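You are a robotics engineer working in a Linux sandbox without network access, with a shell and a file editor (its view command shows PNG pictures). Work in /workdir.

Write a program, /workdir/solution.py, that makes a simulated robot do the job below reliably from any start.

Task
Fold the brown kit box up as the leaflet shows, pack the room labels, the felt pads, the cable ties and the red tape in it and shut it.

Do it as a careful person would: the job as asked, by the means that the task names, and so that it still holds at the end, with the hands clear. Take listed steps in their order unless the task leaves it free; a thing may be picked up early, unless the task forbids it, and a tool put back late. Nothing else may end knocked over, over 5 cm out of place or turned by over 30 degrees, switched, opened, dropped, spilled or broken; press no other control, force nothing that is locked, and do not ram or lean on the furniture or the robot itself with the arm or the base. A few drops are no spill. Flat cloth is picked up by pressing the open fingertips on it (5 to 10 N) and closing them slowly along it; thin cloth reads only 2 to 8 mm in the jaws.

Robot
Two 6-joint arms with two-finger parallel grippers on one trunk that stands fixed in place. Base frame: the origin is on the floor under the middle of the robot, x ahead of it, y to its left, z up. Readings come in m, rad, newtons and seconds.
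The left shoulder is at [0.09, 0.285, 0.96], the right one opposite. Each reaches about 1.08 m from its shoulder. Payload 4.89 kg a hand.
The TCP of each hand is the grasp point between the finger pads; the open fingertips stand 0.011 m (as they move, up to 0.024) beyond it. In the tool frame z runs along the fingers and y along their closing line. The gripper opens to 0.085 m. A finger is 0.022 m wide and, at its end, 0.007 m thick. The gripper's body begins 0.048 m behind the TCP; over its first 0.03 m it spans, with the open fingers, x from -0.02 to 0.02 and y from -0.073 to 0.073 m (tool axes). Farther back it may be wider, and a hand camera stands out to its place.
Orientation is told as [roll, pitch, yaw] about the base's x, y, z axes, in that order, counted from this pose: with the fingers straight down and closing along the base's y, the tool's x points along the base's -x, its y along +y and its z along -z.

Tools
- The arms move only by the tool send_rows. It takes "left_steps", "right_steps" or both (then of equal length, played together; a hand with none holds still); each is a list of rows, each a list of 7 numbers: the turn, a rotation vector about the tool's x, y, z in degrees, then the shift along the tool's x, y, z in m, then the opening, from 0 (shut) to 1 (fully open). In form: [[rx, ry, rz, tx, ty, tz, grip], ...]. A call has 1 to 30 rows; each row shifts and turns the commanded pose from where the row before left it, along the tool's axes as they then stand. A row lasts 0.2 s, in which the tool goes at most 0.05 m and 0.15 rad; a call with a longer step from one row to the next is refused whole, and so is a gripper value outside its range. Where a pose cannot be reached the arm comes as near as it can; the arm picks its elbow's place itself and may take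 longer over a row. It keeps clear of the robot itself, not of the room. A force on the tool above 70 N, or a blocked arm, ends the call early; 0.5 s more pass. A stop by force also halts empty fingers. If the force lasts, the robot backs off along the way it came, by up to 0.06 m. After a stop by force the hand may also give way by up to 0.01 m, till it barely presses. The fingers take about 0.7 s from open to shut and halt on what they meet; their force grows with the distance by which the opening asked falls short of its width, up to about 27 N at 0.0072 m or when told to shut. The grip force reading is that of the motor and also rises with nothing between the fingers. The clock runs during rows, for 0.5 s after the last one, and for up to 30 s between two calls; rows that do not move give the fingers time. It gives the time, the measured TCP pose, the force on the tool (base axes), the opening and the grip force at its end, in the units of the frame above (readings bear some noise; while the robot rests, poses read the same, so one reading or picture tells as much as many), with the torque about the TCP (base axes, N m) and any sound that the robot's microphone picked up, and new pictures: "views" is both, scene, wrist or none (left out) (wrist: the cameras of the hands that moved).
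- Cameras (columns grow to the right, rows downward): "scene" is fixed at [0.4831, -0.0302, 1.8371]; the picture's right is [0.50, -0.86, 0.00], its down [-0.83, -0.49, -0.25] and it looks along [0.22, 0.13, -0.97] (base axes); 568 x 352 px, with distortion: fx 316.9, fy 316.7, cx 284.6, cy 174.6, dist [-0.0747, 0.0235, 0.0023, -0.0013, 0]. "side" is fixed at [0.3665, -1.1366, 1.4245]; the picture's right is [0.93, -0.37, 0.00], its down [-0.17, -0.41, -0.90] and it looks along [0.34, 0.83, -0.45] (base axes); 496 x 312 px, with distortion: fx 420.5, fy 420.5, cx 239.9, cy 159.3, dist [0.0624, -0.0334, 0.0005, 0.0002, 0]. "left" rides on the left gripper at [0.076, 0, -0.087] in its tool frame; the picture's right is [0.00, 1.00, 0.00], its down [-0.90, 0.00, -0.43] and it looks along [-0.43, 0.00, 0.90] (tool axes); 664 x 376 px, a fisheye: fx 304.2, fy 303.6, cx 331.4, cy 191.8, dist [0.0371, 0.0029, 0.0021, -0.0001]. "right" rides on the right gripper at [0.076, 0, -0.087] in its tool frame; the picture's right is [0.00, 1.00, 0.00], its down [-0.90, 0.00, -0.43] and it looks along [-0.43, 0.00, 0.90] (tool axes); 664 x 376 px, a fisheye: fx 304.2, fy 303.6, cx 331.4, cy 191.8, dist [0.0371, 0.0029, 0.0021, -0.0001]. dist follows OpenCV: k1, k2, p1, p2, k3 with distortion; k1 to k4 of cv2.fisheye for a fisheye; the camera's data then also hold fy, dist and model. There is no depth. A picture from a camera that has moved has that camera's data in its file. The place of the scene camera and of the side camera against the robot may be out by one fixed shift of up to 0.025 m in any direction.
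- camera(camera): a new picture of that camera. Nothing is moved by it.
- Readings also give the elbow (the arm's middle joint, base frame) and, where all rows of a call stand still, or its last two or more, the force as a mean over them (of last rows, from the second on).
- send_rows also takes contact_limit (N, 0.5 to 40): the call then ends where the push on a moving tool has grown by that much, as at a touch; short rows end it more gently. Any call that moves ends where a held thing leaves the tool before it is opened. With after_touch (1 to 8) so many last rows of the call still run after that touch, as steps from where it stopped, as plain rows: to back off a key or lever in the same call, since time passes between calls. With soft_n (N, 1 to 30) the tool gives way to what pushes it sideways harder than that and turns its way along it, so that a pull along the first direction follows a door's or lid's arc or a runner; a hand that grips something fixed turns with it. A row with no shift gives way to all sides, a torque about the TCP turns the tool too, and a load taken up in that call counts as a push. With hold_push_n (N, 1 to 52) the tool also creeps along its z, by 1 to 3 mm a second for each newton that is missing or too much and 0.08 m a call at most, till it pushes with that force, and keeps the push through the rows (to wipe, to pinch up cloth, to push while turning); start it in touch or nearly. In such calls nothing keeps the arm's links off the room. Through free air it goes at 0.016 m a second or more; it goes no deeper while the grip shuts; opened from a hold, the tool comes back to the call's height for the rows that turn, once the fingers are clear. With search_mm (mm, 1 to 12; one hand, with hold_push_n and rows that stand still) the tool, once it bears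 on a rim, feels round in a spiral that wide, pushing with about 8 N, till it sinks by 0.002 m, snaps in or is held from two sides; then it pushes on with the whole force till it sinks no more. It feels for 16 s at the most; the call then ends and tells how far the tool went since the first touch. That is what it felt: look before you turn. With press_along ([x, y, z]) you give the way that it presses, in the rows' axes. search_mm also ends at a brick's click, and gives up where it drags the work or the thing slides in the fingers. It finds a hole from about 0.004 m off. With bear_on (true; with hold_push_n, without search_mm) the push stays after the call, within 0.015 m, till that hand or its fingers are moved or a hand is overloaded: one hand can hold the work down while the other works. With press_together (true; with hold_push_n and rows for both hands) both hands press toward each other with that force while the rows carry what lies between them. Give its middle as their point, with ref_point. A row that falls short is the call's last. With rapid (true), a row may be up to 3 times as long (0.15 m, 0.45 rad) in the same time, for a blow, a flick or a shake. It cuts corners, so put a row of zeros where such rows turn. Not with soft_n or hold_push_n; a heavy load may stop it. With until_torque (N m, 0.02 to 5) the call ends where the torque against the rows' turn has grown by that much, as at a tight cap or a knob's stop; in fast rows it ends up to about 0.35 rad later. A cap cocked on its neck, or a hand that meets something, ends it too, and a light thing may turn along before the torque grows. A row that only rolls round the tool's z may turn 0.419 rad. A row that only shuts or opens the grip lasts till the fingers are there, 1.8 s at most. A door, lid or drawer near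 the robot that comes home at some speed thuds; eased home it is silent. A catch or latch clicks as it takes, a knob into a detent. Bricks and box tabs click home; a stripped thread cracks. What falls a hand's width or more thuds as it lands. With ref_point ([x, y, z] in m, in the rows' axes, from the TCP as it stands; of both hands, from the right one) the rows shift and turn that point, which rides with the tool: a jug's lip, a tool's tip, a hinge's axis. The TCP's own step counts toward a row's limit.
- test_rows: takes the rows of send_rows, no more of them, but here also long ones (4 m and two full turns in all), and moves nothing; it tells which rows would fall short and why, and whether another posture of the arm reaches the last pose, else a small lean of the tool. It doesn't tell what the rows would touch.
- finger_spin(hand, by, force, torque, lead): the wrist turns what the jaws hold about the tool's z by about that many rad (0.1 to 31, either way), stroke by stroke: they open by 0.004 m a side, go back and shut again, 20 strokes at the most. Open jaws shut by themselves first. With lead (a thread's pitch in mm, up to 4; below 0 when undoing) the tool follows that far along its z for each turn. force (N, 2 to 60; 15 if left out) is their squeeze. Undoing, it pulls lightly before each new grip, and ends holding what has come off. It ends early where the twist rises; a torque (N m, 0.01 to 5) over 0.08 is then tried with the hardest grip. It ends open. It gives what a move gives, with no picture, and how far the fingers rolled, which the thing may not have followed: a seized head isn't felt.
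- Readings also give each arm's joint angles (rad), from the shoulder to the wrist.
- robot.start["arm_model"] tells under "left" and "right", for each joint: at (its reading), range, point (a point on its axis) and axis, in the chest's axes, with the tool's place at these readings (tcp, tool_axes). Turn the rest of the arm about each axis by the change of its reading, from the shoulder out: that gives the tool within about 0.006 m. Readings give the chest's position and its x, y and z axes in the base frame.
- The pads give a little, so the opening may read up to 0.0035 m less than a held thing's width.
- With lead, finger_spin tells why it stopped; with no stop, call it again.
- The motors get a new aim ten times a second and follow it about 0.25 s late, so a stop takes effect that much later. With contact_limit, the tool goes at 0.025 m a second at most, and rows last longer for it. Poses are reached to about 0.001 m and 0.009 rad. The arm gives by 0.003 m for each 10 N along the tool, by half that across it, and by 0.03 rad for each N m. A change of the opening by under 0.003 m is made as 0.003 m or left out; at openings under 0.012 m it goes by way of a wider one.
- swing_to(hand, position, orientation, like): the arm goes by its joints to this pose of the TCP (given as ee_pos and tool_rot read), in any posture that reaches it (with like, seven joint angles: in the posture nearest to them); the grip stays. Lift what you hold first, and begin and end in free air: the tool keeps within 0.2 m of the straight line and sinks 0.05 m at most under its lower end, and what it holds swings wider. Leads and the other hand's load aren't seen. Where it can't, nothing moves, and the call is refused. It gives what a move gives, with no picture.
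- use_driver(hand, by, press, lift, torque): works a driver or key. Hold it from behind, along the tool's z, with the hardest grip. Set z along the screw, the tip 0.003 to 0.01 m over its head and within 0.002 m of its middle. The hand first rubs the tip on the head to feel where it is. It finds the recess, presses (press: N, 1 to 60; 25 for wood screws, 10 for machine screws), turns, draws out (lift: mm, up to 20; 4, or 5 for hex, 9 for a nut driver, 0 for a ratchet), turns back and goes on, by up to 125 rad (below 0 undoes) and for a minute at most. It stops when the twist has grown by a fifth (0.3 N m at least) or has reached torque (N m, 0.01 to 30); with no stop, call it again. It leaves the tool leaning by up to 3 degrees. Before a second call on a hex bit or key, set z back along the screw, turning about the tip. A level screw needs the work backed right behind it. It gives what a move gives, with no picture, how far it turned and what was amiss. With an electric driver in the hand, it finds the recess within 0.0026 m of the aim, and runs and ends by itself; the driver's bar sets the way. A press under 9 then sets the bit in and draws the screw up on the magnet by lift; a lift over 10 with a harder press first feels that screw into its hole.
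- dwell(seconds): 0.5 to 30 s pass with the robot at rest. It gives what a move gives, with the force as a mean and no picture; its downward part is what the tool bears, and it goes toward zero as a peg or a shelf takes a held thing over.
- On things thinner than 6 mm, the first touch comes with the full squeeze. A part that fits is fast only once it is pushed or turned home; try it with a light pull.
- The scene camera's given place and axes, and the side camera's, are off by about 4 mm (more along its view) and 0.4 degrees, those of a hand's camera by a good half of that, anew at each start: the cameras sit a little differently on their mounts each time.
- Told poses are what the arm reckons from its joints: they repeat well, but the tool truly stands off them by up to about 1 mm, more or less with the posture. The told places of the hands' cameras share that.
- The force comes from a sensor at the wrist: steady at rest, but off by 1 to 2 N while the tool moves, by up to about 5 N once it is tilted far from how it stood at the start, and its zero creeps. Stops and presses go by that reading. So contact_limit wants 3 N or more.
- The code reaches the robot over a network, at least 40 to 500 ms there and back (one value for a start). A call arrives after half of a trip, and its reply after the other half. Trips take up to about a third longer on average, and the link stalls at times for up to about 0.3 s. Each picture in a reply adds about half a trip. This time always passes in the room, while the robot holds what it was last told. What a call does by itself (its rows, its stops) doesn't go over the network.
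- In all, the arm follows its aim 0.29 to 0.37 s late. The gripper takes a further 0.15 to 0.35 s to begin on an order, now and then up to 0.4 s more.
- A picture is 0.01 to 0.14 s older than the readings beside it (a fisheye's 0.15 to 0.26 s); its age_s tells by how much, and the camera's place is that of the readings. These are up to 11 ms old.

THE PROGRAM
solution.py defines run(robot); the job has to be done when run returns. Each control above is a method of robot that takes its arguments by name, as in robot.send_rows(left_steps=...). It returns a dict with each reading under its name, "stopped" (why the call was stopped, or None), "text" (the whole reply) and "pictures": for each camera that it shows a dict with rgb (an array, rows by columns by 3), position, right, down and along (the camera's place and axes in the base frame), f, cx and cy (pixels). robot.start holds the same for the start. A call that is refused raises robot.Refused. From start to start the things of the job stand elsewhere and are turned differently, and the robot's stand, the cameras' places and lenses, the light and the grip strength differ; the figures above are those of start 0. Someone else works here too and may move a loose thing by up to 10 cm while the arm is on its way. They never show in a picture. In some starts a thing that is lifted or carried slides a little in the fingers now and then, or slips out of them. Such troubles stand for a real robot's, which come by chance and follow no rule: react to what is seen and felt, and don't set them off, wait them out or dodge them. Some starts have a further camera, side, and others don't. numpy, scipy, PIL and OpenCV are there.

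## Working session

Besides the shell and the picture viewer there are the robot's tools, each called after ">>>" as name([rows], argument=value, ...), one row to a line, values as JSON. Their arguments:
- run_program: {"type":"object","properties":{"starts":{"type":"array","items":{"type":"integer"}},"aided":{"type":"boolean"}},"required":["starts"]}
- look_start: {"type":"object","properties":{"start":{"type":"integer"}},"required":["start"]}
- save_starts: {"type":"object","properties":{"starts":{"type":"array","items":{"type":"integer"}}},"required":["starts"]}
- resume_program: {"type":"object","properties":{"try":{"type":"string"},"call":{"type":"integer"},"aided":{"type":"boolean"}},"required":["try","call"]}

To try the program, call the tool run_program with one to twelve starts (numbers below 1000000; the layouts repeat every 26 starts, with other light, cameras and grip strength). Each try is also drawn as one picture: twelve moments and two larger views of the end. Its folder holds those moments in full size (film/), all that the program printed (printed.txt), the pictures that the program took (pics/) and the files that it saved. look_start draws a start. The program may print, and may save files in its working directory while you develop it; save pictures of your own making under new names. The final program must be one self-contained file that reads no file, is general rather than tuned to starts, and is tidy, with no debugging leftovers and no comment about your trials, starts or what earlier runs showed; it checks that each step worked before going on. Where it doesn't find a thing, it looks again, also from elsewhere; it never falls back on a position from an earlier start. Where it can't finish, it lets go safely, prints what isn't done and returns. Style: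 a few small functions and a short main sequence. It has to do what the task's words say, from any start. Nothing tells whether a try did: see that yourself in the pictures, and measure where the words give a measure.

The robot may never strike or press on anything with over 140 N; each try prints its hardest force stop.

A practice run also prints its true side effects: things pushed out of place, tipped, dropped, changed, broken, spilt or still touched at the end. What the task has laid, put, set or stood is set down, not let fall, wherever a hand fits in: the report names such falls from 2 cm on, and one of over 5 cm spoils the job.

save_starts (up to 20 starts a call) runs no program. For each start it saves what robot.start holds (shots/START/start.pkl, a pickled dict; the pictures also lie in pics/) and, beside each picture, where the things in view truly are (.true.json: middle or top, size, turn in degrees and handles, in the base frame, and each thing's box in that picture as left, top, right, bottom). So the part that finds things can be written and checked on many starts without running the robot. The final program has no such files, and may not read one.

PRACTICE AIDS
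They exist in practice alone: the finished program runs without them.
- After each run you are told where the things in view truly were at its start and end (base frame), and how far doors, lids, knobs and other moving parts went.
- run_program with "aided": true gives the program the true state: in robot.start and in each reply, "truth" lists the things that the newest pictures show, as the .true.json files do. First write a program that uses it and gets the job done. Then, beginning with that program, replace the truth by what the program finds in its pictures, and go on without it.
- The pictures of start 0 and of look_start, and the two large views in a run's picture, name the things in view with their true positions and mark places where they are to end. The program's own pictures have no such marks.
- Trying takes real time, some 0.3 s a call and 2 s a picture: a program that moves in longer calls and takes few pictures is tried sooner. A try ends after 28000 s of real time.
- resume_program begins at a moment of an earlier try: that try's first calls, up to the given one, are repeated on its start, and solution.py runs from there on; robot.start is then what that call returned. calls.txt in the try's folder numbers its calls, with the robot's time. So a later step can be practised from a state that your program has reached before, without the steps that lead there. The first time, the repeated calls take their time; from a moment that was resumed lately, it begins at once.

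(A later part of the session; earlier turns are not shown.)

```bash
cd /workdir && ls -la . src dev && wc -l src/*.py && cat src/a_model.py
```

```text
.:
total 92
drwxr-xr-x  9 agent agent  4096 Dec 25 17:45 .
drwxr-xr-x 22 root  root   4096 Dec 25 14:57 ..
drwxr-xr-x  2 agent agent  4096 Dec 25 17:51 dev
drwxr-xr-x  2 agent agent  4096 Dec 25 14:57 pics
drwxr-xr-x 50 agent agent  4096 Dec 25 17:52 runs
drwxr-xr-x 28 agent agent  4096 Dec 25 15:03 shots
-rw-r--r--  1 agent agent 53321 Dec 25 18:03 solution.py
drwxr-xr-x  2 agent agent  4096 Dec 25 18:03 src
drwxr-xr-x  3 agent agent  4096 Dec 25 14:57 start0
drwxr-xr-x  2 agent agent  4096 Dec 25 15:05 view

dev:
total 140
drwxr-xr-x 2 agent agent 4096 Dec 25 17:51 .
drwxr-xr-x 9 agent agent 4096 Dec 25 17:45 ..
-rw-r--r-- 1 agent agent  628 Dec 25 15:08 cam.py
-rw-r--r-- 1 agent agent  527 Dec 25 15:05 e1.py
-rw-r--r-- 1 agent agent  856 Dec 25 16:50 e10.py
-rw-r--r-- 1 agent agent 1848 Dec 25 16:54 e11.py
-rw-r--r-- 1 agent agent 1814 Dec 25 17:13 e12.py
-rw-r--r-- 1 agent agent  964 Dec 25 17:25 e13.py
-rw-r--r-- 1 agent agent  934 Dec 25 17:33 e14.py
-rw-r--r-- 1 agent agent 2232 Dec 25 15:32 e2.py
-rw-r--r-- 1 agent agent 1189 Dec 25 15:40 e3.py
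-rw-r--r-- 1 agent agent  497 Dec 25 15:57 e4.py
-rw-r--r-- 1 agent agent 1461 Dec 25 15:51 e5.py
-rw-r--r-- 1 agent agent  414 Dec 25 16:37 e6.py
-rw-r--r-- 1 agent agent  693 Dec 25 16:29 e7.py
-rw-r--r-- 1 agent agent  120 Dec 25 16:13 e8.py
-rw-r--r-- 1 agent agent  887 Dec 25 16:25 e9.py
-rw-r--r-- 1 agent agent 3309 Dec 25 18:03 hook.py
-rwxr-xr-x 1 agent agent  168 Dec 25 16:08 lg
-rw-r--r-- 1 agent agent 1518 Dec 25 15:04 lib0.py
-rw-r--r-- 1 agent agent 4126 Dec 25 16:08 lib1.py
-rw-r--r-- 1 agent agent 7595 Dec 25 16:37 lib2.py
-rw-r--r-- 1 agent agent 7191 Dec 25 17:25 lib3.py
-rw-r--r-- 1 agent agent  344 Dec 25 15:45 ls.py
-rwxr-xr-x 1 agent agent  138 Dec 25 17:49 mk
-rw-r--r-- 1 agent agent 6224 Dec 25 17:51 mock.py
-rw-r--r-- 1 agent agent  693 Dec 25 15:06 mont.py
-rw-r--r-- 1 agent agent  903 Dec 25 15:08 o1.py
-rw-r--r-- 1 agent agent  943 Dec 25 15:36 o2.py
-rw-r--r-- 1 agent agent 1378 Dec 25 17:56 t1.py
-rw-r--r-- 1 agent agent 1110 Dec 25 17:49 x1.py

src:
total 72
drwxr-xr-x 2 agent agent  4096 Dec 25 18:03 .
drwxr-xr-x 9 agent agent  4096 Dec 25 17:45 ..
-rw-r--r-- 1 agent agent  4371 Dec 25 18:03 a_model.py
-rw-r--r-- 1 agent agent 12081 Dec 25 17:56 b_vision.py
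-rw-r--r-- 1 agent agent  7143 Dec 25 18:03 c_rig.py
-rw-r--r-- 1 agent agent  4529 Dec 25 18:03 d_find.py
-rw-r--r-- 1 agent agent 12981 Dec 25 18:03 e_fold.py
-rw-r--r-- 1 agent agent  7179 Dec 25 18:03 f_pack.py
-rw-r--r-- 1 agent agent  1728 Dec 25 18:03 g_main.py
  117 src/a_model.py
  229 src/b_vision.py
  162 src/c_rig.py
  104 src/d_find.py
  284 src/e_fold.py
  160 src/f_pack.py
   50 src/g_main.py
 1106 total
"""Folds the brown kit box as its leaflet shows, packs the four goods and shuts it.

Lengths are in mm, angles in degrees. The box frame has its origin under the middle
of the base, x toward the right side, y toward the lid and z up.
"""
import re

import cv2
import numpy as np
from scipy.optimize import least_squares, minimize
from scipy.spatial.transform import Rotation

X, Y, Z = np.eye(3)
HANDS = ("left", "right")
TABLE_HEIGHT = 740.0  # a first guess: the pictures and a touch correct it
CARD = 3.0
SIGN = {"right": 1, "left": -1, "back": 1, "front": -1}
GOODS = {  # size, hue, range of hue, least chroma
    "felt pads": ((55, 45, 20), 217, 11, 0.2),
    "red tape": ((54, 54, 19), 2, 10, 0.25),
    "room labels": ((70, 45, 18), 46, 8, 0.4),
    "cable ties": ((80, 30, 18), 135, 30, 0.1),
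}


class Trouble(Exception):
    """A step did not go as it should."""


def require(condition, otherwise):
    if not condition:
        raise Trouble(otherwise)


# ---------------------------------------------------------------- geometry

def rot(axis, degrees):
    x, y, z = np.asarray(axis, float) / np.linalg.norm(axis)
    k, a = np.array([[0, -z, y], [z, 0, -x], [-y, x, 0]]), np.radians(degrees)
    return np.eye(3) + np.sin(a) * k + (1 - np.cos(a)) * k @ k


def heading(degrees):
    return rot(Z, degrees) @ X


def bearing(vector):
    return np.degrees(np.arctan2(vector[1], vector[0]))


def wrap(degrees, period=360):
    return (degrees + period / 2) % period - period / 2


def tool(along, camera_side):
    """Tool axes with the fingers along one direction and the camera toward another."""
    z = np.asarray(along, float) / np.linalg.norm(along)
    x = camera_side - z * (camera_side @ z)
    x = x / np.linalg.norm(x)
    return np.column_stack([x, np.cross(z, x), z])


def panel(parent, hinge, outward, outline):
    faces = [(x, y, z) for z in (0, CARD) for x, y in outline]
    return parent, np.array([*hinge, CARD / 2]), np.asarray(outward, float), np.array(faces)


def strip(y0, half0, y1, half1):
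    return [(-half0, y0), (half0, y0), (half1, y1), (-half1, y1)]


def blank():
    """Each panel's parent, hinge, outward direction and corners on the flat blank."""
    panels = {
        "base": panel(None, (0, 0), X, strip(-86.5, 96.5, 86.5, 96.5)),
        "front wall": panel("base", (0, -86.5), -Y, strip(-86.5, 98, -141.5, 98)),
        "wall top": panel("front wall", (0, -141.5), -Y, strip(-141.5, 94, -148.3, 94)),
        "inner wall": panel("wall top", (0, -148.3), -Y, strip(-148.3, 94, -201, 90)),
        "back wall": panel("base", (0, 86.5), Y, strip(86.5, 98, 141.5, 98)),
        "lid": panel("back wall", (0, 141.5), Y, strip(141.5, 92, 304.5, 92)),
        "flap": panel("lid", (0, 304.5), Y, strip(304.5, 86.5, 349, 75.5)),
    }
    ear = [(99, 83.2), (149.3, 83.2), (149.3, 124), (139, 142.5), (99, 142.5)]
    wing = [(92, 145.5), (104, 151), (119.5, 165), (130, 181), (138.5, 203), (138.5, 278.5), (92, 297)]
    tab = [(36, -201), (68, -201), (66, -204), (38, -204)]
    for side in ("right", "left"):
        sx = SIGN[side]
        wall = [(sx * x, y) for x, y in [(96.5, -83.2), (151, -83.2), (151, 83.2), (96.5, 83.2)]]
        panels[f"{side} side"] = panel("base", (sx * 96.5, 0), sx * X, wall)
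        panels[f"{side} wing"] = panel("lid", (sx * 92, 0), sx * X, [(sx * x, y) for x, y in wing])
        panels[f"{side} tab"] = panel("inner wall", (0, -201), -Y, [(sx * x, y) for x, y in tab])
        for end in ("front", "back"):
            sy = SIGN[end]
            outline = [(sx * x, sy * y) for x, y in ear]
            panels[f"{side} {end} ear"] = panel(f"{side} side", (0, sy * 83.2), sy * Y, outline)
    return panels


PANELS = blank()


def box_frame(state):
    return rot(Z, state["yaw"]), np.array([state["x"], state["y"], state["z"]])


def box_solids(state):
    """The corners of every panel in the base frame, for the box's place and fold angles."""
    frames, solids = {None: box_frame(state)}, []
    for name, (parent, hinge, outward, corners) in PANELS.items():
        axes, origin = frames[parent]
        if state.get(name):
            fold = rot((outward[1], -outward[0], 0), state[name])
            axes, origin = axes @ fold, origin + axes @ (hinge - fold @ hinge)
        frames[name] = axes, origin
        solids.append(corners @ axes.T + origin)
    return solids
```

```bash
cd /workdir && cat src/b_vision.py src/c_rig.py
```

```text
# ---------------------------------------------------------------- seeing

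def project(picture, points):
    """Pixels and depths of base-frame points in a picture."""
    rays = points - 1000 * np.asarray(picture["position"])
    x, y, z = (rays @ np.asarray(picture[axis]) for axis in ("right", "down", "along"))
    k = picture.get("dist", np.zeros(5))
    if picture.get("model") == "fisheye":
        radius = np.hypot(x, y) + 1e-9
        angle = np.arctan2(radius, z)
        scale = angle * np.polyval([*k[3::-1], 1], angle ** 2) / radius
        u, v = x * scale, y * scale
    else:
        x, y = x / np.maximum(z, 1), y / np.maximum(z, 1)
        r2 = np.minimum(x * x + y * y, 2)
        scale = np.polyval([k[4], k[1], k[0], 1], r2)
        u = x * scale + 2 * k[2] * x * y + k[3] * (r2 + 2 * x * x)
        v = y * scale + 2 * k[3] * x * y + k[2] * (r2 + 2 * y * y)
    pixels = [picture["f"] * u + picture["cx"], picture.get("fy", picture["f"]) * v + picture["cy"]]
    return np.stack(pixels, -1), z


def sample(image, spots):
    return cv2.remap(image.astype(np.float32), spots.astype(np.float32), None, cv2.INTER_LINEAR)


def depth(edge, points):
    """How far points lie inside the table's front edge (its inward bearing and its distance)."""
    return points[..., :2] @ heading(edge[0])[:2] - edge[1]


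class View:
    """A picture redrawn as a map of the table's plane, one pixel to the millimetre."""

    def __init__(self, camera, picture, centre, half, blobs=(), edge=None):
        self.camera, self.height = camera, centre[2]
        self.eye = 1000 * np.asarray(picture["position"])
        self.axes = np.column_stack([picture[axis] for axis in ("right", "down", "along")])
        self.corner = np.asarray(centre[:2]) - half
        grid = np.stack(np.meshgrid(*[np.arange(2.0 * half)] * 2), -1) + self.corner
        pixels, _ = project(picture, np.dstack([grid, np.full(grid.shape[:2], self.height)]))
        rgb = np.asarray(picture["rgb"], np.float32)
        clear = np.pad(np.ones(np.array(rgb.shape[:2]) - 4, np.uint8), 2)
        for point, radius in blobs:
            pixel, distance = project(picture, point)
            if distance > 20:
                size = picture["f"] * radius / np.linalg.norm(point - self.eye)
                cv2.circle(clear, tuple(int(p) for p in pixel), int(size), 0, -1)
        self.seen = sample(clear, pixels) > 0.5
        self.rgb = cv2.GaussianBlur(sample(rgb, pixels), (0, 0), 1) + 3
        self.balance()
        self.sort_colours(depth(edge, grid) > 8 if edge else False)

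    def balance(self):
        """Takes the light's colour out, so that the grey table reads 1 in every channel."""
        colours = self.rgb[self.seen]
        if len(colours):
            colours = colours[colours[:, 1] >= 0.45 * np.percentile(colours[:, 1], 90)]
            warmth = colours[:, 0] / colours[:, 2]
            low, high = np.percentile(warmth, [10, 45])
            self.rgb /= np.median(colours[(warmth >= low) & (warmth <= high)], axis=0)

    def sort_colours(self, on_table):
        """Tells the card from the grey table and from the redder floor."""
        red, green, blue = self.rgb.transpose(2, 0, 1)
        self.hue = cv2.cvtColor(cv2.GaussianBlur(self.rgb, (0, 0), 1), cv2.COLOR_RGB2HSV)[..., 0]
        self.brown, warmth = red - blue, np.log(red / blue)
        brownish = self.seen & (warmth > 0.3) & (red > 0.2)
        self.card = brownish & (self.hue > np.where(on_table, 20, 27)) & (self.hue < 41)
        self.table = self.seen & (abs(warmth) < 0.25) & (green > 0.4)
        self.ground = self.table | brownish & ~self.card & (self.hue < 26)
        self.evidence = self.card.astype(np.float32) - self.ground

    def spots(self, points, state):
        """Where base-frame points show on the map, given how the camera sits on its mount."""
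        mount = np.array([state.get((self.camera, i), 0.0) for i in range(6)])
        rays = points - self.eye - self.axes @ mount[:3]
        rays = rays + np.cross(self.axes @ np.radians(mount[3:]), rays)
        return self.eye[:2] + rays[..., :2] * (self.height - self.eye[2]) / rays[..., 2:] - self.corner

    def cover(self, solids, state):
        """The part of the map that convex solids cover."""
        mask = np.zeros(self.seen.shape, np.uint8)
        for solid in solids:
            hull = cv2.convexHull(np.round(8 * self.spots(solid, state)).astype(np.int32))
            cv2.fillConvexPoly(mask, hull, 1, shift=3)
        return mask


def outline_matches(view, state, reach):
    """Points on the box's expected outline, each with the card's edge found across it."""
    solids, first, rows = box_solids(state), 0, []
    spots = view.spots(np.vstack(solids), state)
    for solid in solids:
        hull = first + cv2.convexHull(spots[first:first + len(solid)].astype(np.float32), returnPoints=False)[:, 0]
        first += len(solid)
        for i, j in zip(hull, np.roll(hull, -1)):
            length = np.linalg.norm(spots[j] - spots[i])
            rows += [(i, j, d / length) for d in np.arange(4, length - 3, 5)]
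    i, j, t = (np.array(column) for column in zip(*rows))
    point = spots[i] + (spots[j] - spots[i]) * t[:, None]
    normal = (spots[j] - spots[i]) @ [[0, -1], [1, 0]]
    normal /= np.linalg.norm(normal, axis=1)[:, None]
    steps = np.arange(-reach - 4, reach + 5)
    across = point[:, None] + normal[:, None] * steps[:, None]
    covered = sample(view.cover(solids, state), across)[:, reach + 6:reach + 12].max(1) > 0.5
    brown, card, ground = (sample(layer, across) for layer in (view.brown, view.card, view.ground))
    drop = (brown[:, 3:-5] - brown[:, 5:-3]) * (card[:, :-8] > 0.5) * (ground[:, 8:] > 0.5)
    weight = np.maximum(drop - 0.5 * drop.max(1, keepdims=True), 0)
    weight *= abs(steps[4:-4] - steps[4:-4][drop.argmax(1), None]) <= 3
    keep = ~covered & (drop.max(1) > 0.03)
    found = (weight @ steps[4:-4])[keep] / weight.sum(1)[keep] + (point * normal).sum(1)[keep]
    return i[keep], j[keep], t[keep, None], normal[keep], found


def fit_box(views, state, freedom, reaches=(14, 8, 4, 4)):
    """Fits the values named in freedom (with their spreads) to the card's outline in the views."""
    keys, spread = list(freedom), np.array(list(freedom.values()), float)
    prior = np.array([state.get(key, 0.0) for key in keys])

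    def trial(change):
        return {**state, **dict(zip(keys, prior + change * spread))}

    def misses(change, matches):
        now = trial(change)
        corners, parts = np.vstack(box_solids(now)), [change]
        for view, (i, j, t, normal, found) in zip(views, matches):
            spots = view.spots(corners, now)
            parts.append(((spots[i] + (spots[j] - spots[i]) * t) * normal).sum(1) - found)
        return np.concatenate(parts)

    change = np.zeros(len(keys))
    for reach in reaches:
        matches = [outline_matches(view, trial(change), reach) for view in views]
        change = least_squares(misses, change, loss="cauchy", f_scale=reach / 4, max_nfev=8, args=(matches,)).x
    return trial(change), int((abs(misses(change, matches)[len(keys):]) < 1.5).sum())


def search_box(view, state, yaws):
    """The box's place on a map, roughly: its shape is tried everywhere at each yaw."""
    def shrink(image):
        return cv2.resize(image.astype(np.float32), None, fx=0.25, fy=0.25, interpolation=cv2.INTER_AREA)

    evidence, best = np.pad(shrink(view.evidence), 60), (-np.inf, state)
    for yaw in yaws:
        turned = {**state, "yaw": yaw}
        inside = shrink(view.cover(box_solids(turned), turned))
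        around = cv2.dilate(inside, np.ones((11, 11))) - inside
        shape = inside / inside.sum() - around / around.sum()
        left, top, width, height = cv2.boundingRect((shape != 0).astype(np.uint8))
        scores = cv2.matchTemplate(evidence, shape[top:top + height, left:left + width], cv2.TM_CCORR)
        _, score, _, (column, row) = cv2.minMaxLoc(scores)
        if score > best[0]:
            best = score, {**turned, "x": state["x"] + 4 * (column - 60 - left), "y": state["y"] + 4 * (row - 60 - top)}
    return best


def scan_fold(view, state, name):
    """The fold angle of one panel that explains the map best, to about ten degrees."""
    def score(angle):
        trial = {**state, name: angle}
        return (view.evidence * view.cover(box_solids(trial), trial)).sum() - 2 * abs(angle - state.get(name, 0))

    return max([state.get(name, 0), *range(0, 101, 10)], key=score)


def find_edge(views, state):
    """The table's front edge: the line before the box where the grey top begins."""
    centre, layers = np.array([state["x"], state["y"]]), []
    for view in views:
        clear = cv2.dilate(view.cover(box_solids(state), state), np.ones((15, 15))) == 0
        layers.append((view, view.table & clear, view.seen & ~view.table & clear))
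    inward, sideways = np.meshgrid(np.arange(-320, 0, 2.0), np.arange(-420, 421, 10.0))

    def contrast(angle):
        points = centre + np.dstack([inward, sideways, 0 * inward]) @ rot(Z, angle).T[:, :2]
        points, total = np.dstack([points, np.full(inward.shape, state["z"])]), 0
        for view, table, beyond in layers:
            spots = view.spots(points, state)
            total = total + (sample(table, spots)[:, 4:] * sample(beyond, spots)[:, :-4]).sum(0)
        total = np.convolve(total, np.ones(4), "same")
        return total.max(), angle, centre @ heading(angle)[:2] + inward[0, total.argmax()] + 3

    rough = max(contrast(bearing(centre) + turn) for turn in range(-50, 51, 2))
    return max(contrast(rough[1] + turn) for turn in np.arange(-2, 2.1, 0.5))[1:]


def good_solid(name, size, x, y, yaw, floor):
    """The corners of a good that lies on a floor; the tape is a ring."""
    if name == "red tape" and size[0] == size[1]:
        corners = [(*heading(a)[:2], z) for a in range(0, 360, 20) for z in (0, 2)]
    else:
        corners = [(a, b, z) for a in (-1, 1) for b in (-1, 1) for z in (0, 2)]
    return np.array(corners) * size / 2 @ rot(Z, yaw).T + (x, y, floor)


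def fit_good(view, state, name, size, hull):
    """How well a good of this size explains a coloured patch, and where it then lies."""
    def overlap(pose):
        solid = good_solid(name, size, *pose, state["z"] + CARD)
        shape = cv2.convexHull(view.spots(solid, state).astype(np.float32))
        shared = cv2.intersectConvexConvex(shape, hull)[0]
        return shared / (cv2.contourArea(shape) + cv2.contourArea(hull) - shared)

    middle, sides, angle = cv2.minAreaRect(hull)
    lift = (CARD + size[2] / 2) / (view.eye[2] - view.height)
    middle = (1 - lift) * (middle + view.corner) + lift * view.eye[:2]
    guess = np.array([*middle, angle + 90 * (sides[0] < sides[1])])
    simplex = np.vstack([guess, guess + np.diag([3, 3, 6])])
    best = minimize(lambda pose: -overlap(pose), guess, method="Nelder-Mead", options={"initial_simplex": simplex, "xatol": 0.1})
    return {"fit": -best.fun, "place": np.array([*best.x[:2], 0]), "yaw": best.x[2], "size": size}


def find_good(view, state, name):
    """The patch of the good's colour that is most like the good, lying on any of its faces."""
    (length, width, height), hue, hue_range, chroma = GOODS[name]
    mask = view.seen & (abs(wrap(view.hue - hue)) < hue_range) & (np.ptp(view.rgb, axis=2) > chroma)
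    mask = cv2.morphologyEx(mask.astype(np.uint8), cv2.MORPH_OPEN, np.ones((3, 3)))
    mask = cv2.morphologyEx(mask, cv2.MORPH_CLOSE, np.ones((9, 9)))
    found = []
    for contour in cv2.findContours(mask, cv2.RETR_EXTERNAL, cv2.CHAIN_APPROX_SIMPLE)[0]:
        hull = cv2.convexHull(contour.astype(np.float32))
        if 500 < cv2.contourArea(hull) < 9000:
            for size, doubt in (((length, width, height), 0), ((length, height, width), 0.1), ((width, height, length), 0.1)):
                good = fit_good(view, state, name, size, hull)
                found.append({**good, "fit": good["fit"] - doubt})
    return max((good for good in found if good["fit"] > 0.5), key=lambda good: good["fit"], default=None)


# ---------------------------------------------------------------- moving

def tip_length(opening):
    """How far the fingertips stand beyond the TCP."""
    return np.sqrt(57.15 ** 2 - (opening / 2 - 5.5) ** 2) - 32.8


def stay(rows, opening=None):
    return [(None, None, opening)] * rows


class Arm:
    """One arm. A waypoint is (TCP, tool axes, opening); None leaves a part as it is."""

    def __init__(self, job, name):
        self.job, self.name = job, name
        self.shoulder = 1000 * (np.array(job.reply["chest position"]) + job.reply["arm_model"][name]["point"][0])
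        self.opening = min(self.width(), 85)
        self.pressing = None
        self.sync()

    def read(self, what):
        return np.array(self.job.reply[f"{self.name}_{what}"])

    def force(self):
        return self.read("force")

    def width(self):
        return 1000 * float(self.read("gripper_width"))

    def pose(self):
        return 1000 * self.read("ee_pos"), Rotation.from_euler("xyz", self.read("tool_rot")).as_matrix() @ rot(Y, 180)

    def sync(self):
        self.place, self.axes = self.pose()

    def spare_reach(self, place, axes):
        wrist = place - 242 * axes[:, 2] - self.shoulder
        flat = np.sqrt(max(wrist[0] ** 2 + wrist[1] ** 2 - 134 ** 2, 0))
        return 817 - np.hypot(flat - 100, wrist[2])

    def blobs(self):
        """Balls that cover the hand as a camera sees it."""
        place, axes = self.pose()
        half = self.width() / 2
        balls = [(0, 0, -60, 30), (0, 0, -100, 48), (80, 0, -98, 32), (0, 0, -160, 52), (0, 0, -242, 70)]
        for side in (1, -1):
            balls += [(0, side * y, z, r) for y, z, r in ((half + 4, 12, 13), (half + 6, -8, 14), (half + 12, -28, 19), (45, -58, 24))]
        return [(place + axes @ ball[:3], ball[3]) for ball in balls]

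    def divide(self, way, step, turn):
        place, axes, opening, stops = self.place, self.axes, self.opening, []
        for goal, goal_axes, goal_opening in way:
            shift = np.zeros(3) if goal is None else goal - place
            spin = np.zeros(3) if goal_axes is None else Rotation.from_matrix(axes.T @ goal_axes).as_rotvec()
            opening = opening if goal_opening is None else goal_opening
            count = int(np.ceil(max(np.linalg.norm(shift) / step, np.degrees(np.linalg.norm(spin)) / turn, 1e-3)))
            for _ in range(count):
                place, axes = place + shift / count, axes @ Rotation.from_rotvec(spin / count).as_matrix()
                stops.append((place, axes, opening))
        return stops

    def row(self, place, axes, opening):
        spin = Rotation.from_matrix(self.axes.T @ axes).as_rotvec(degrees=True)
        shift = self.axes.T @ (place - self.place) / 1000
        self.place, self.axes, self.opening = place, axes, opening
        return [float(value) for value in (*spin, *shift, opening / 85)]

    def move(self, way, step=45, turn=8, carrying=False, **options):
        """Follows the waypoints. Returns whether a touch that was asked for ended the move."""
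        stops = self.divide(way, step, turn)
        self.job.looked = None
        while stops:
            part, stops = stops[:29], stops[29:]
            rows = [self.row(*stop) for stop in part]
            self.job.hear(self.job.robot.send_rows(**{f"{self.name}_steps": rows}, views="none", **options))
            stopped = self.job.reply["stopped"]
            if not stopped and "out of reach" not in self.job.reply["text"]:
                continue
            self.sync()
            if stopped and "as much as was asked" in stopped:
                return True
            if not stopped or carrying or "held thing left" not in stopped:
                raise Trouble(stopped or f"the {self.name} hand can't reach")
            done = re.search(r"row (\d+)", stopped)
            stops = self.divide(part[int(done[1]) - 1 if done else -1:], step, turn) + stops
        return False

    def twist(self, place, axes):
        """The wrist's roll at a pose; it can't pass 180 degrees."""
        untilt = Rotation.align_vectors([-Z], [axes[:, 2]])[0]
        return wrap(bearing(untilt.apply(axes[:, 0])) - bearing(self.shoulder - place))

    def travel(self, waypoint, clear=130, carrying=False):
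        """Goes to a waypoint over the box, rolling the wrist the way that its joint allows."""
        place, axes, opening = waypoint
        self.leave()
        start = self.place + Z * max(self.job.table + clear - self.place[2], 0)
        goal = place + Z * max(self.job.table + clear - place[2], 0)
        way = [(start, None, None)]
        first, last = self.twist(start, self.axes), self.twist(goal, axes)
        if abs(last - first) > 120:
            middle = (start + goal) / 2
            side = heading(bearing(self.shoulder - middle) + (first + last) / 2)
            way.append((middle, tool(self.axes[:, 2] + axes[:, 2], side), opening))
        self.move(way + [(goal, axes, opening), waypoint] + stay(2), carrying=carrying)
        self.sync()

    def back_out(self, distance=120):
        self.pressing = None
        self.move([(self.place - distance * self.axes[:, 2], None, None)] + stay(1))

    def leave(self):
        """Ends a hold."""
        if self.pressing is not None:
            self.pressing = None
            self.move([(self.place + 30 * Z, None, None), (self.place + 130 * Z, None, None)] + stay(1))
            self.sync()


class Job:
    """The robot, and what is known of the table and the box."""

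    def __init__(self, robot):
        self.robot, self.reply, self.heard = robot, robot.start, ""
        self.left, self.right = Arm(self, "left"), Arm(self, "right")
        self.table = TABLE_HEIGHT
        self.state = {"x": 650.0, "y": 0.0, "z": TABLE_HEIGHT, "yaw": 0.0}
        self.edge = self.looked = None
        self.goods, self.set_folds = {}, set()

    def hear(self, reply):
        self.reply = {**self.reply, **reply}
        self.heard += "".join(re.findall(r"heard.*", reply["text"]))

    def dwell(self, seconds):
        self.hear(self.robot.dwell(seconds=seconds))

    def expect(self, angle, *names):
        self.state.update(dict.fromkeys(names, angle))

    def other(self, arm):
        return self.right if arm is self.left else self.left

    def point(self, box_point):
        return np.array([self.state["x"], self.state["y"], self.table]) + self.direction(box_point)

    def direction(self, box_vector):
        return rot(Z, self.state["yaw"]) @ box_vector

    def at(self, tip, axes, opening=0, pad=None):
        """The waypoint that puts the fingertips, or the one toward pad, at a box-frame point."""
        side = 0 if pad is None else np.sign(axes[:, 1] @ pad)
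        tcp = np.asarray(tip, float) - axes @ (0, side * opening / 2, tip_length(opening))
        return self.point(tcp), self.direction(axes), opening

    def view(self, camera, centre, half=420):
        self.hear(self.robot.camera(camera=camera))
        blobs = self.left.blobs() + self.right.blobs()
        return View(camera, self.reply["pictures"][camera], (*centre[:2], self.state["z"]), half, blobs, self.edge)
```

```bash
cd /workdir && cat src/d_find.py src/e_fold.py
```

```text
# ---------------------------------------------------------------- finding the box

def camera_over(arm, point, side, height):
    """A waypoint from which the hand's camera looks down on a point, or as near as the arm gets."""
    axes = tool(0.14 * side - Z, side)
    place = point + height * Z - axes @ (76, 0, -87)
    while arm.spare_reach(place, axes) < 15:
        place = place + 10 * heading(bearing(arm.shoulder - place))
    return place, axes, 0


def freedom(job):
    """What may have changed since the last look, and by how much."""
    loose = [name for name in PANELS if name != "base" and "tab" not in name and name not in job.set_folds]
    return {"x": 10, "y": 10, "yaw": 3, **{name: 4 if abs(job.state.get(name, 0)) > 5 else 0.7 for name in loose}}


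def locate(job, view, scan=()):
    """Fits the box to a view, from where it was and from where its shape now matches best."""
    fits = []
    for start in (job.state, search_box(view, job.state, job.state["yaw"] + np.arange(-12, 13, 4))[1]):
        for name in scan:
            start = {**start, name: scan_fold(view, start, name)}
        fits.append(fit_box([view], start, {**freedom(job), **dict.fromkeys(scan, 8)}))
    state, support = max(fits, key=lambda fit: fit[1])
    if support > 40:
        job.state = state
    return support > 40


def search_room(job, camera="scene"):
    """Finds the box anywhere on the table, with a fixed camera."""
    view = job.view(camera, (650, -100), 750)
    score, state = search_box(view, {**job.state, "x": 650.0, "y": -100.0}, range(0, 360, 5))
    require(score > 0.7, "the box is not to be seen")
    job.state = fit_box([view], state, {"x": 20, "y": 20, "yaw": 5})[0]
    return view


def look(job, arm, y, scan=()):
    """Looks at the box from above and updates its place and folds, unless nothing has moved."""
    if job.looked == (arm, y) and not scan:
        return
    for _ in range(2):
        side = job.direction(X) * np.sign(job.direction(X) @ (arm.shoulder - job.point((0, y, 0))))
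        arm.travel(camera_over(arm, job.point((0, y, 0)), side, 315))
        if locate(job, job.view(arm.name, job.point((0, 70, 0))), scan):
            job.looked = arm, y
            return
        search_room(job)
    raise Trouble("the box is not where it was seen")


def park(job, arm):
    """Takes a hand to its own side, out of the other's way and out of the picture."""
    place = arm.shoulder + (520, -np.sign(arm.shoulder[1]) * 30, 40)
    arm.travel((place, tool(-Z, -X), 0))


def calibrate(job, arm, y):
    """Looks at the flat blank from three sides, to learn how the hand's camera sits."""
    views = []
    for turn in (-85, 0, 85):
        point = job.point((0, y, 0))
        side = heading(bearing(arm.shoulder - point) + turn)
        arm.travel(camera_over(arm, point + 30 * side, side, 300))
        views.append(job.view(arm.name, job.point((0, 70, 0))))
        before = job.point((0, 70, 0))
        require(locate(job, views[-1]), "the blank is not where it was seen")
        require(len(views) == 1 or np.linalg.norm(job.point((0, 70, 0)) - before) < 12, "the blank has moved")
    mount = {(arm.name, i): 2.5 if i < 3 else 0.25 for i in range(6)}
    job.state = fit_box(views, job.state, {"x": 10, "y": 10, "yaw": 3, **mount})[0]


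def feel_table(job, arm):
    """Touches the lid lightly, for the table's height."""
    axes = tool(-Z, X * np.sign(job.direction(X) @ (arm.shoulder - job.point((0, 200, 0)))))
    arm.travel(job.at((0, 200, 40), axes))
    require(arm.move([job.at((0, 200, -25), axes)], step=3, contact_limit=4), "no table was felt")
    job.table = arm.pose()[0][2] - tip_length(0) - CARD
    arm.back_out()


def survey(job):
    """Finds the blank, the table's edge and height, and roughly the goods."""
    for arm in (job.left, job.right):
        park(job, arm)
    scene = search_room(job)
    in_scene = fit_box([scene], job.state, {"x": 20, "y": 20, "yaw": 5, "z": 15})[0]
    job.edge = find_edge([scene], in_scene)
    calibrate(job, job.right, 110)
    feel_table(job, job.right)
    error = box_frame(job.state)[1] - box_frame(in_scene)[1]
    if np.linalg.norm(error) > 45:
        raise Trouble("the blank has moved")
    for i, value in enumerate(scene.axes.T @ error):
        job.state["scene", i] = job.state.get(("scene", i), 0) + value
    job.edge = find_edge([scene], job.state)
    for name in GOODS:
        job.goods[name] = find_good(scene, job.state, name)
    park(job, job.right)
    calibrate(job, job.left, -30)


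# ---------------------------------------------------------------- holding and placing

DOWN = tool(-Z, X)
STATIONS = {  # the hand that works, where it looks from, where the other presses, and its lean
    "back": ("right", 145, (0, -55), (0, 0.42)),
    "front": ("left", -155, (0, 45), (0, -0.42)),
    "raise": ("right", 215, (0, 15), (0, 0.3)),
    "lid": ("right", 310, (0, 175), (0, 0.55)),
}


def hold(job, arm, spot, lean):
    """Presses the card on the table with shut fingers that lean away from the work."""
    lean = np.array([*lean, 0])
    axes = tool(lean - Z, -lean)
    arm.travel(job.at((*spot, 130), axes))
    arm.move([job.at((*spot, 17), axes)] + stay(3))
    zero = arm.force()
    require(arm.move([job.at((*spot, -7), axes)], step=3, contact_limit=4), "nothing to hold on to")
    for _ in range(3):
        change = (arm.force() - zero - 38 * Z) * (0.25, 0.25, 0.45)
        arm.move([(arm.place + change / 2, None, None), (arm.place + change, None, None)] + stay(2))
    arm.pressing = job.point((*spot, 0))
    require(arm.force()[2] - zero[2] > 25, "the hold is too light")


def home(job):
    """The box's working place: near the edge, where both hands reach, and clear of the goods."""
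    inward, along = heading(job.edge[0]), heading(job.edge[0] + 90)
    goods = [good["place"] @ along for good in job.goods.values() if good]
    sideways = min([-40] + [place - 290 for place in goods if place > 150])
    return inward * min(735, job.edge[1] + 120) + along * sideways, job.edge[0] + 180


def carry_box(job, arm, place, yaw):
    """Takes the box by its standing right side and slides it to a new place."""
    axes = tool(-Z, Y)
    arm.travel(job.at((104, 0, 110), axes, 70))
    arm.move([job.at((104, 0, 25), axes, 70), job.at((96.5, 0, 18), axes, 40)] + stay(2))
    arm.move([job.at((96.5, 0, 14), axes)] + stay(5))
    require(1.5 < arm.width() < 6, "the side is not between the fingers")
    job.state.update(x=place[0], y=place[1], yaw=yaw)
    arm.move([job.at((96.5, 0, 15), axes)] + stay(1), step=10, turn=2.3)
    arm.move([job.at((100, 0, 20), axes, 60)] + stay(3) + [job.at((100, 0, 110), axes, 60)])


def drag_blank(job, arm, shift):
    """Draws the flat blank along under two fingertips."""
    axes = tool(-Z, Y)
    arm.travel(job.at((0, 60, 14), axes, 85))
    require(arm.move([job.at((0, 60, -8), axes, 85)], step=3, contact_limit=4), "the blank was not felt")
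    start = arm.place - 2 * Z
    arm.move([(start, None, None), (start + shift, None, None)] + stay(1), step=10)
    arm.back_out()


def is_placed(job):
    place, yaw = home(job)
    return np.linalg.norm((job.point((0, 0, 0)) - place)[:2]) < 12 and abs(wrap(job.state["yaw"] - yaw)) < 3


def prepare(job, station, place=True):
    """Has the box in its place, held by one hand and freshly seen. Returns the other hand."""
    name, y, spot, lean = STATIONS[station]
    arm = getattr(job, name)
    holder = job.other(arm)
    for _ in range(4):
        look(job, arm, y)
        if holder.pressing is not None and np.linalg.norm(holder.pressing - job.point((*spot, 0))) < 15:
            return arm
        if place and not is_placed(job):
            park(job, job.left)
            carry_box(job, job.right, *home(job))
        else:
            hold(job, holder, spot, lean)
    raise Trouble("the box won't stay in its place")


# ---------------------------------------------------------------- folding

class Flap:
    """Waypoints for the outer one of two open fingers at a flap of the flat blank."""

    def __init__(self, job, foot, outward, length, camera_side):
        self.job, self.foot, self.outward, self.length = job, np.array([*foot, 0]), outward, length
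        self.axes = tool(-Z - 0.05 * outward, camera_side)

    def at(self, out, z, opening=85):
        return self.job.at(self.foot + out * self.outward + z * Z, self.axes, opening, self.outward)

    def arc(self, angle, short, dz=0, opening=85):
        """On the circle that the flap sweeps, so much short of its edge."""
        out, up, _ = (self.length - short) * heading(angle)
        return self.at(out, CARD / 2 + up + dz, opening)

    def behind(self, angle, opening=85):
        """On the flap's outer face."""
        out, up, _ = (self.length - 9.5) * heading(angle) + CARD / 2 * heading(angle - 90)
        return self.at(out, CARD / 2 + up, opening)

    def lift(self, arm):
        """Presses the pad against the cut edge and carries the edge up to 60 degrees."""
        edge = self.length
        arm.travel(self.at(edge + 8, 12))
        zero = arm.force()
        arm.move([self.at(edge + 7, 4)] + [self.at(edge + out, -3) for out in (6, 3, -1.5, -6)] + stay(2))
        arm.move([self.at(edge - 6, 10)] + stay(3))
        require((arm.force() - zero) @ self.job.direction(self.outward) > 2.5, "the edge did not come up")
        arm.move([self.arc(angle, 6, -2) for angle in range(18, 61, 6)])

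    def slide_under(self, arm):
        """Gets under a flap that stands off the table already, and takes it to 60 degrees."""
        arm.travel(self.at(self.length + 8, 30))
        way = [self.at(self.length + 8, 5), self.at(self.length - 12, 5)]
        arm.move(way + [self.behind(angle) for angle in (20, 35, 50, 60)], step=20)

    def push_over(self, arm, top, seconds, narrow=35):
        """Folds the flap on to an angle, keeps it there for the crease to set, and eases it back."""
        angles = np.linspace(70, top, 14)
        arm.move([self.behind(angle, np.interp(angle, [80, 130], [85, narrow])) for angle in angles] + stay(2))
        if seconds:
            self.job.dwell(seconds)
        out = self.length * heading(top / 2)[0] + 12
        way = [self.behind(angle, narrow) for angle in np.linspace(top, top / 2, 7)]
        arm.move(way + [self.at(out, 55, narrow), self.at(out, 110, narrow)])

    def pinch(self, arm):
        """Creases the flap, lets it spring half open and takes it by its faces, upright."""
        edge = self.length
        arm.move([self.arc(angle, 4, -1) for angle in (68, 76, 84)] + stay(2))
        arm.move([self.arc(angle, 1, -1) for angle in (70, 55, 40)] + [self.at(edge + 9, 45)], step=15)
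        self.axes = tool(-Z, self.axes[:, 0])
        way = [(1.07, 0.21, 70), (0.8, 0.21, 60), (0.45, 0.36, 40), (0.18, 0.45, 15), (0.05, 0.46, 0)]
        arm.move([self.at(1.07 * edge, 45, 70)] + stay(2) + [self.at(o * edge, z * edge, w) for o, z, w in way] + stay(4), step=10)
        require(1.5 < arm.width() < 6, "the flap is not between the fingers")


def stand_flap(job, name, station, flap, top, least, seconds=10, narrow=35):
    """Folds a flap past upright until it stays at the least angle or more."""
    for extra in (0, 6, 12):
        arm = prepare(job, station, place=name != "right side")
        if job.state.get(name, 0) < 12:
            flap.lift(arm)
        else:
            flap.slide_under(arm)
        flap.push_over(arm, top + extra, seconds, narrow)
        job.expect(0.58 * top if seconds else 0.5 * top, name)
        look(job, arm, STATIONS[station][1], [name])
        if job.state[name] >= least:
            return
    require(job.state[name] >= least - 6, f"the {name} does not stay up")


def clear_table_edge(job, y):
    """The finger can't get at a cut edge that lies right on the table's edge: draws the blank on."""
    for _ in range(4):
        look(job, job.right, STATIONS["back"][1])
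        inside = depth(job.edge, job.point((151, y, 0)))
        if abs(inside) > 17 or job.state.get("right side", 0) > 12:
            return
        park(job, job.left)
        drag_blank(job, job.right, -heading(job.edge[0]) * (inside + 30) / 0.66)


def fold_side(job, side):
    if side == "right":
        clear_table_edge(job, 50)
    flap = Flap(job, (SIGN[side] * 96.5, 50), SIGN[side] * X, 54.5, Y)
    stand_flap(job, f"{side} side", "back", flap, 155, 83)


def fold_ear(job, side, end):
    """Sweeps an ear round with the shut fingers, then squeezes it toward its side."""
    name, mirror = f"{side} {end} ear", np.array([SIGN[side], SIGN[end], 1])
    arm = prepare(job, end)

    def sweep(angle, out, z=17):
        behind = heading(angle) * mirror
        tip = (np.array([96.5, 83.2, z]) + out * heading(angle + 90)) * mirror + 12.5 * behind
        return job.at(tip, tool(-Z - 0.09 * heading(angle)[0] * behind, heading(max(angle, 30)) * mirror))

    def squeeze(x, y, opening, z=17):
        return job.at(mirror * (x, y, z), tool(-Z, Y * mirror), opening, -X * mirror)

    first = min(job.state.get(name, 0), 0) - 22
    arm.travel(sweep(first, 42, 100))
    arm.move([sweep(first, 42)] + [sweep(angle, 44) for angle in (-10, 0, 10, 20)] + stay(1))
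    arm.move([sweep(angle, 48 - angle / 5) for angle in range(28, 93, 8)] + stay(1))
    way = [(70, 94, 30), (74, 92, 60), (74, 58, 60), (74, 58, 40), (72, 58, 26)]
    arm.move([squeeze(*stop) for stop in way] + stay(2), step=12)
    job.dwell(8)
    way = [(72, 58, 45), (70, 58, 60), (70, 58, 60), (70, 58, 60), (70, 100, 60), (70, 100, 60, 100)]
    arm.move([squeeze(*stop) for stop in way], step=20)
    job.expect(75, name)
    look(job, arm, STATIONS[end][1], [name])
    require(job.state[name] > 45, f"the {name} did not stay in")


def swing_wall(job, arm, outward, radius, grip, angles, lean=0):
    """Carries a wall round its hinge by the flap at its end, which the fingers hold upright."""
    way = []
    for angle in angles:
        axes = rot(np.cross(outward, Z), lean * angle) @ DOWN
        out, up, _ = radius * heading(angle)
        way.append(job.at((86.5 + out) * outward + (CARD / 2 + up) * Z - grip * axes[:, 2], axes))
    arm.move(way + stay(2))
    require(arm.width() > 1.5, "the flap has slipped from the fingers")


def raise_front_wall(job):
    arm = prepare(job, "front")
    handle = Flap(job, (0, -145), -Y, 56, X)
    if job.state.get("inner wall", 0) + job.state.get("front wall", 0) < 12:
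        handle.lift(arm)
    else:
        handle.slide_under(arm)
    job.expect(35, "inner wall")
    handle.pinch(arm)
    swing_wall(job, arm, -Y, 60.5, 24.5, range(6, 91, 6), 1 / 6)
    swing_wall(job, arm, -Y, 60.5, 24.5, (75, 60, 50), 1 / 6)
    arm.move(stay(4, 50) + [(arm.place + 70 * Z, None, None)], step=15)
    job.state.update({"front wall": 42, "wall top": 5, "inner wall": 36})
    job.expect(87, "right front ear", "left front ear")
    look(job, arm, STATIONS["front"][1], ["front wall"])
    require(job.state["front wall"] > 25, "the front wall fell back")


def roll_front_wall(job):
    """Rolls the inner wall over the ears and presses its tabs into their slots."""
    arm = prepare(job, "front")

    def roll(y, z, lean=30, opening=45):
        return job.at((0, y, z), rot(X, lean) @ DOWN, opening, Y)

    def press(z, opening, lean=46):
        return job.at((-10, -82.5, z), rot(Y, lean) @ DOWN, opening)

    arm.travel(roll(-175, 76))
    for stop in [(-125, 82), (-95, 85), (-70, 80), (-49, 68), (-46.7, 58, 20, 44), (-50.4, 41.3, 5, 38), (-55, 34, 0, 33),
                 (-62, 28.7, 0, 26.5), (-70, 25, 0, 18), (-78, 23.5, 0, 10), (-83, 23.5, 0, 0)]:
        arm.move([roll(*stop)] + stay(2), step=8)
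    arm.move(stay(2))
    require(7 < arm.width() < 13, "the inner wall is not down")
    arm.move(stay(5, 14) + [press(27, 14, 20), press(30, 14), press(16, 14)] + stay(2))
    arm.move([press(16, 9.3)] + stay(4))
    for z in np.arange(10, -20, -2.5):
        arm.move([press(z, 9.3)] + stay(3))
        if arm.force()[2] > 50:
            break
    job.dwell(8)
    arm.move([press(30, 9.3), press(30, 30)] + stay(4) + [press(30, 30, 0), press(130, 30, 0)])
    job.expect(90, "front wall", "wall top", "inner wall")
    look(job, arm, STATIONS["front"][1], ["front wall"])
    require(job.heard.count("click") >= 2 and job.state["front wall"] > 80, "the tabs are not in their slots")
    job.set_folds = {"front wall", "wall top", "inner wall", "right side", "left side", "right front ear", "left front ear"}
    job.expect(90, *job.set_folds)


def raise_back_wall(job):
    """Folds the back wall up with the lid on it, and lays the lid back down for its own flaps."""
    arm = prepare(job, "raise")
    handle = Flap(job, (0, 304.5), Y, 44.5, X)
    if job.state.get("flap", 0) + job.state.get("back wall", 0) < 12:
        handle.lift(arm)
    else:
        handle.slide_under(arm)
    job.expect(38, "flap")
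    handle.pinch(arm)
    swing_wall(job, arm, Y, 220, 19, range(6, 91, 6))
    swing_wall(job, arm, Y, 220, 19, range(84, -1, -6))
    hold(job, job.other(arm), *STATIONS["lid"][2:])
    arm.move(stay(4, 55) + [(arm.place + 100 * Z, None, None)])


def fold_wing(job, side):
    flap = Flap(job, (SIGN[side] * 92, 262), SIGN[side] * X, 47, Y)
    stand_flap(job, f"{side} wing", "lid", flap, 157, 85)


def fold_flap(job):
    """The flap keeps some of its spring: that is what holds the lid shut."""
    stand_flap(job, "flap", "lid", Flap(job, (0, 304.5), Y, 44.5, X), 105, 40, seconds=0, narrow=60)
```

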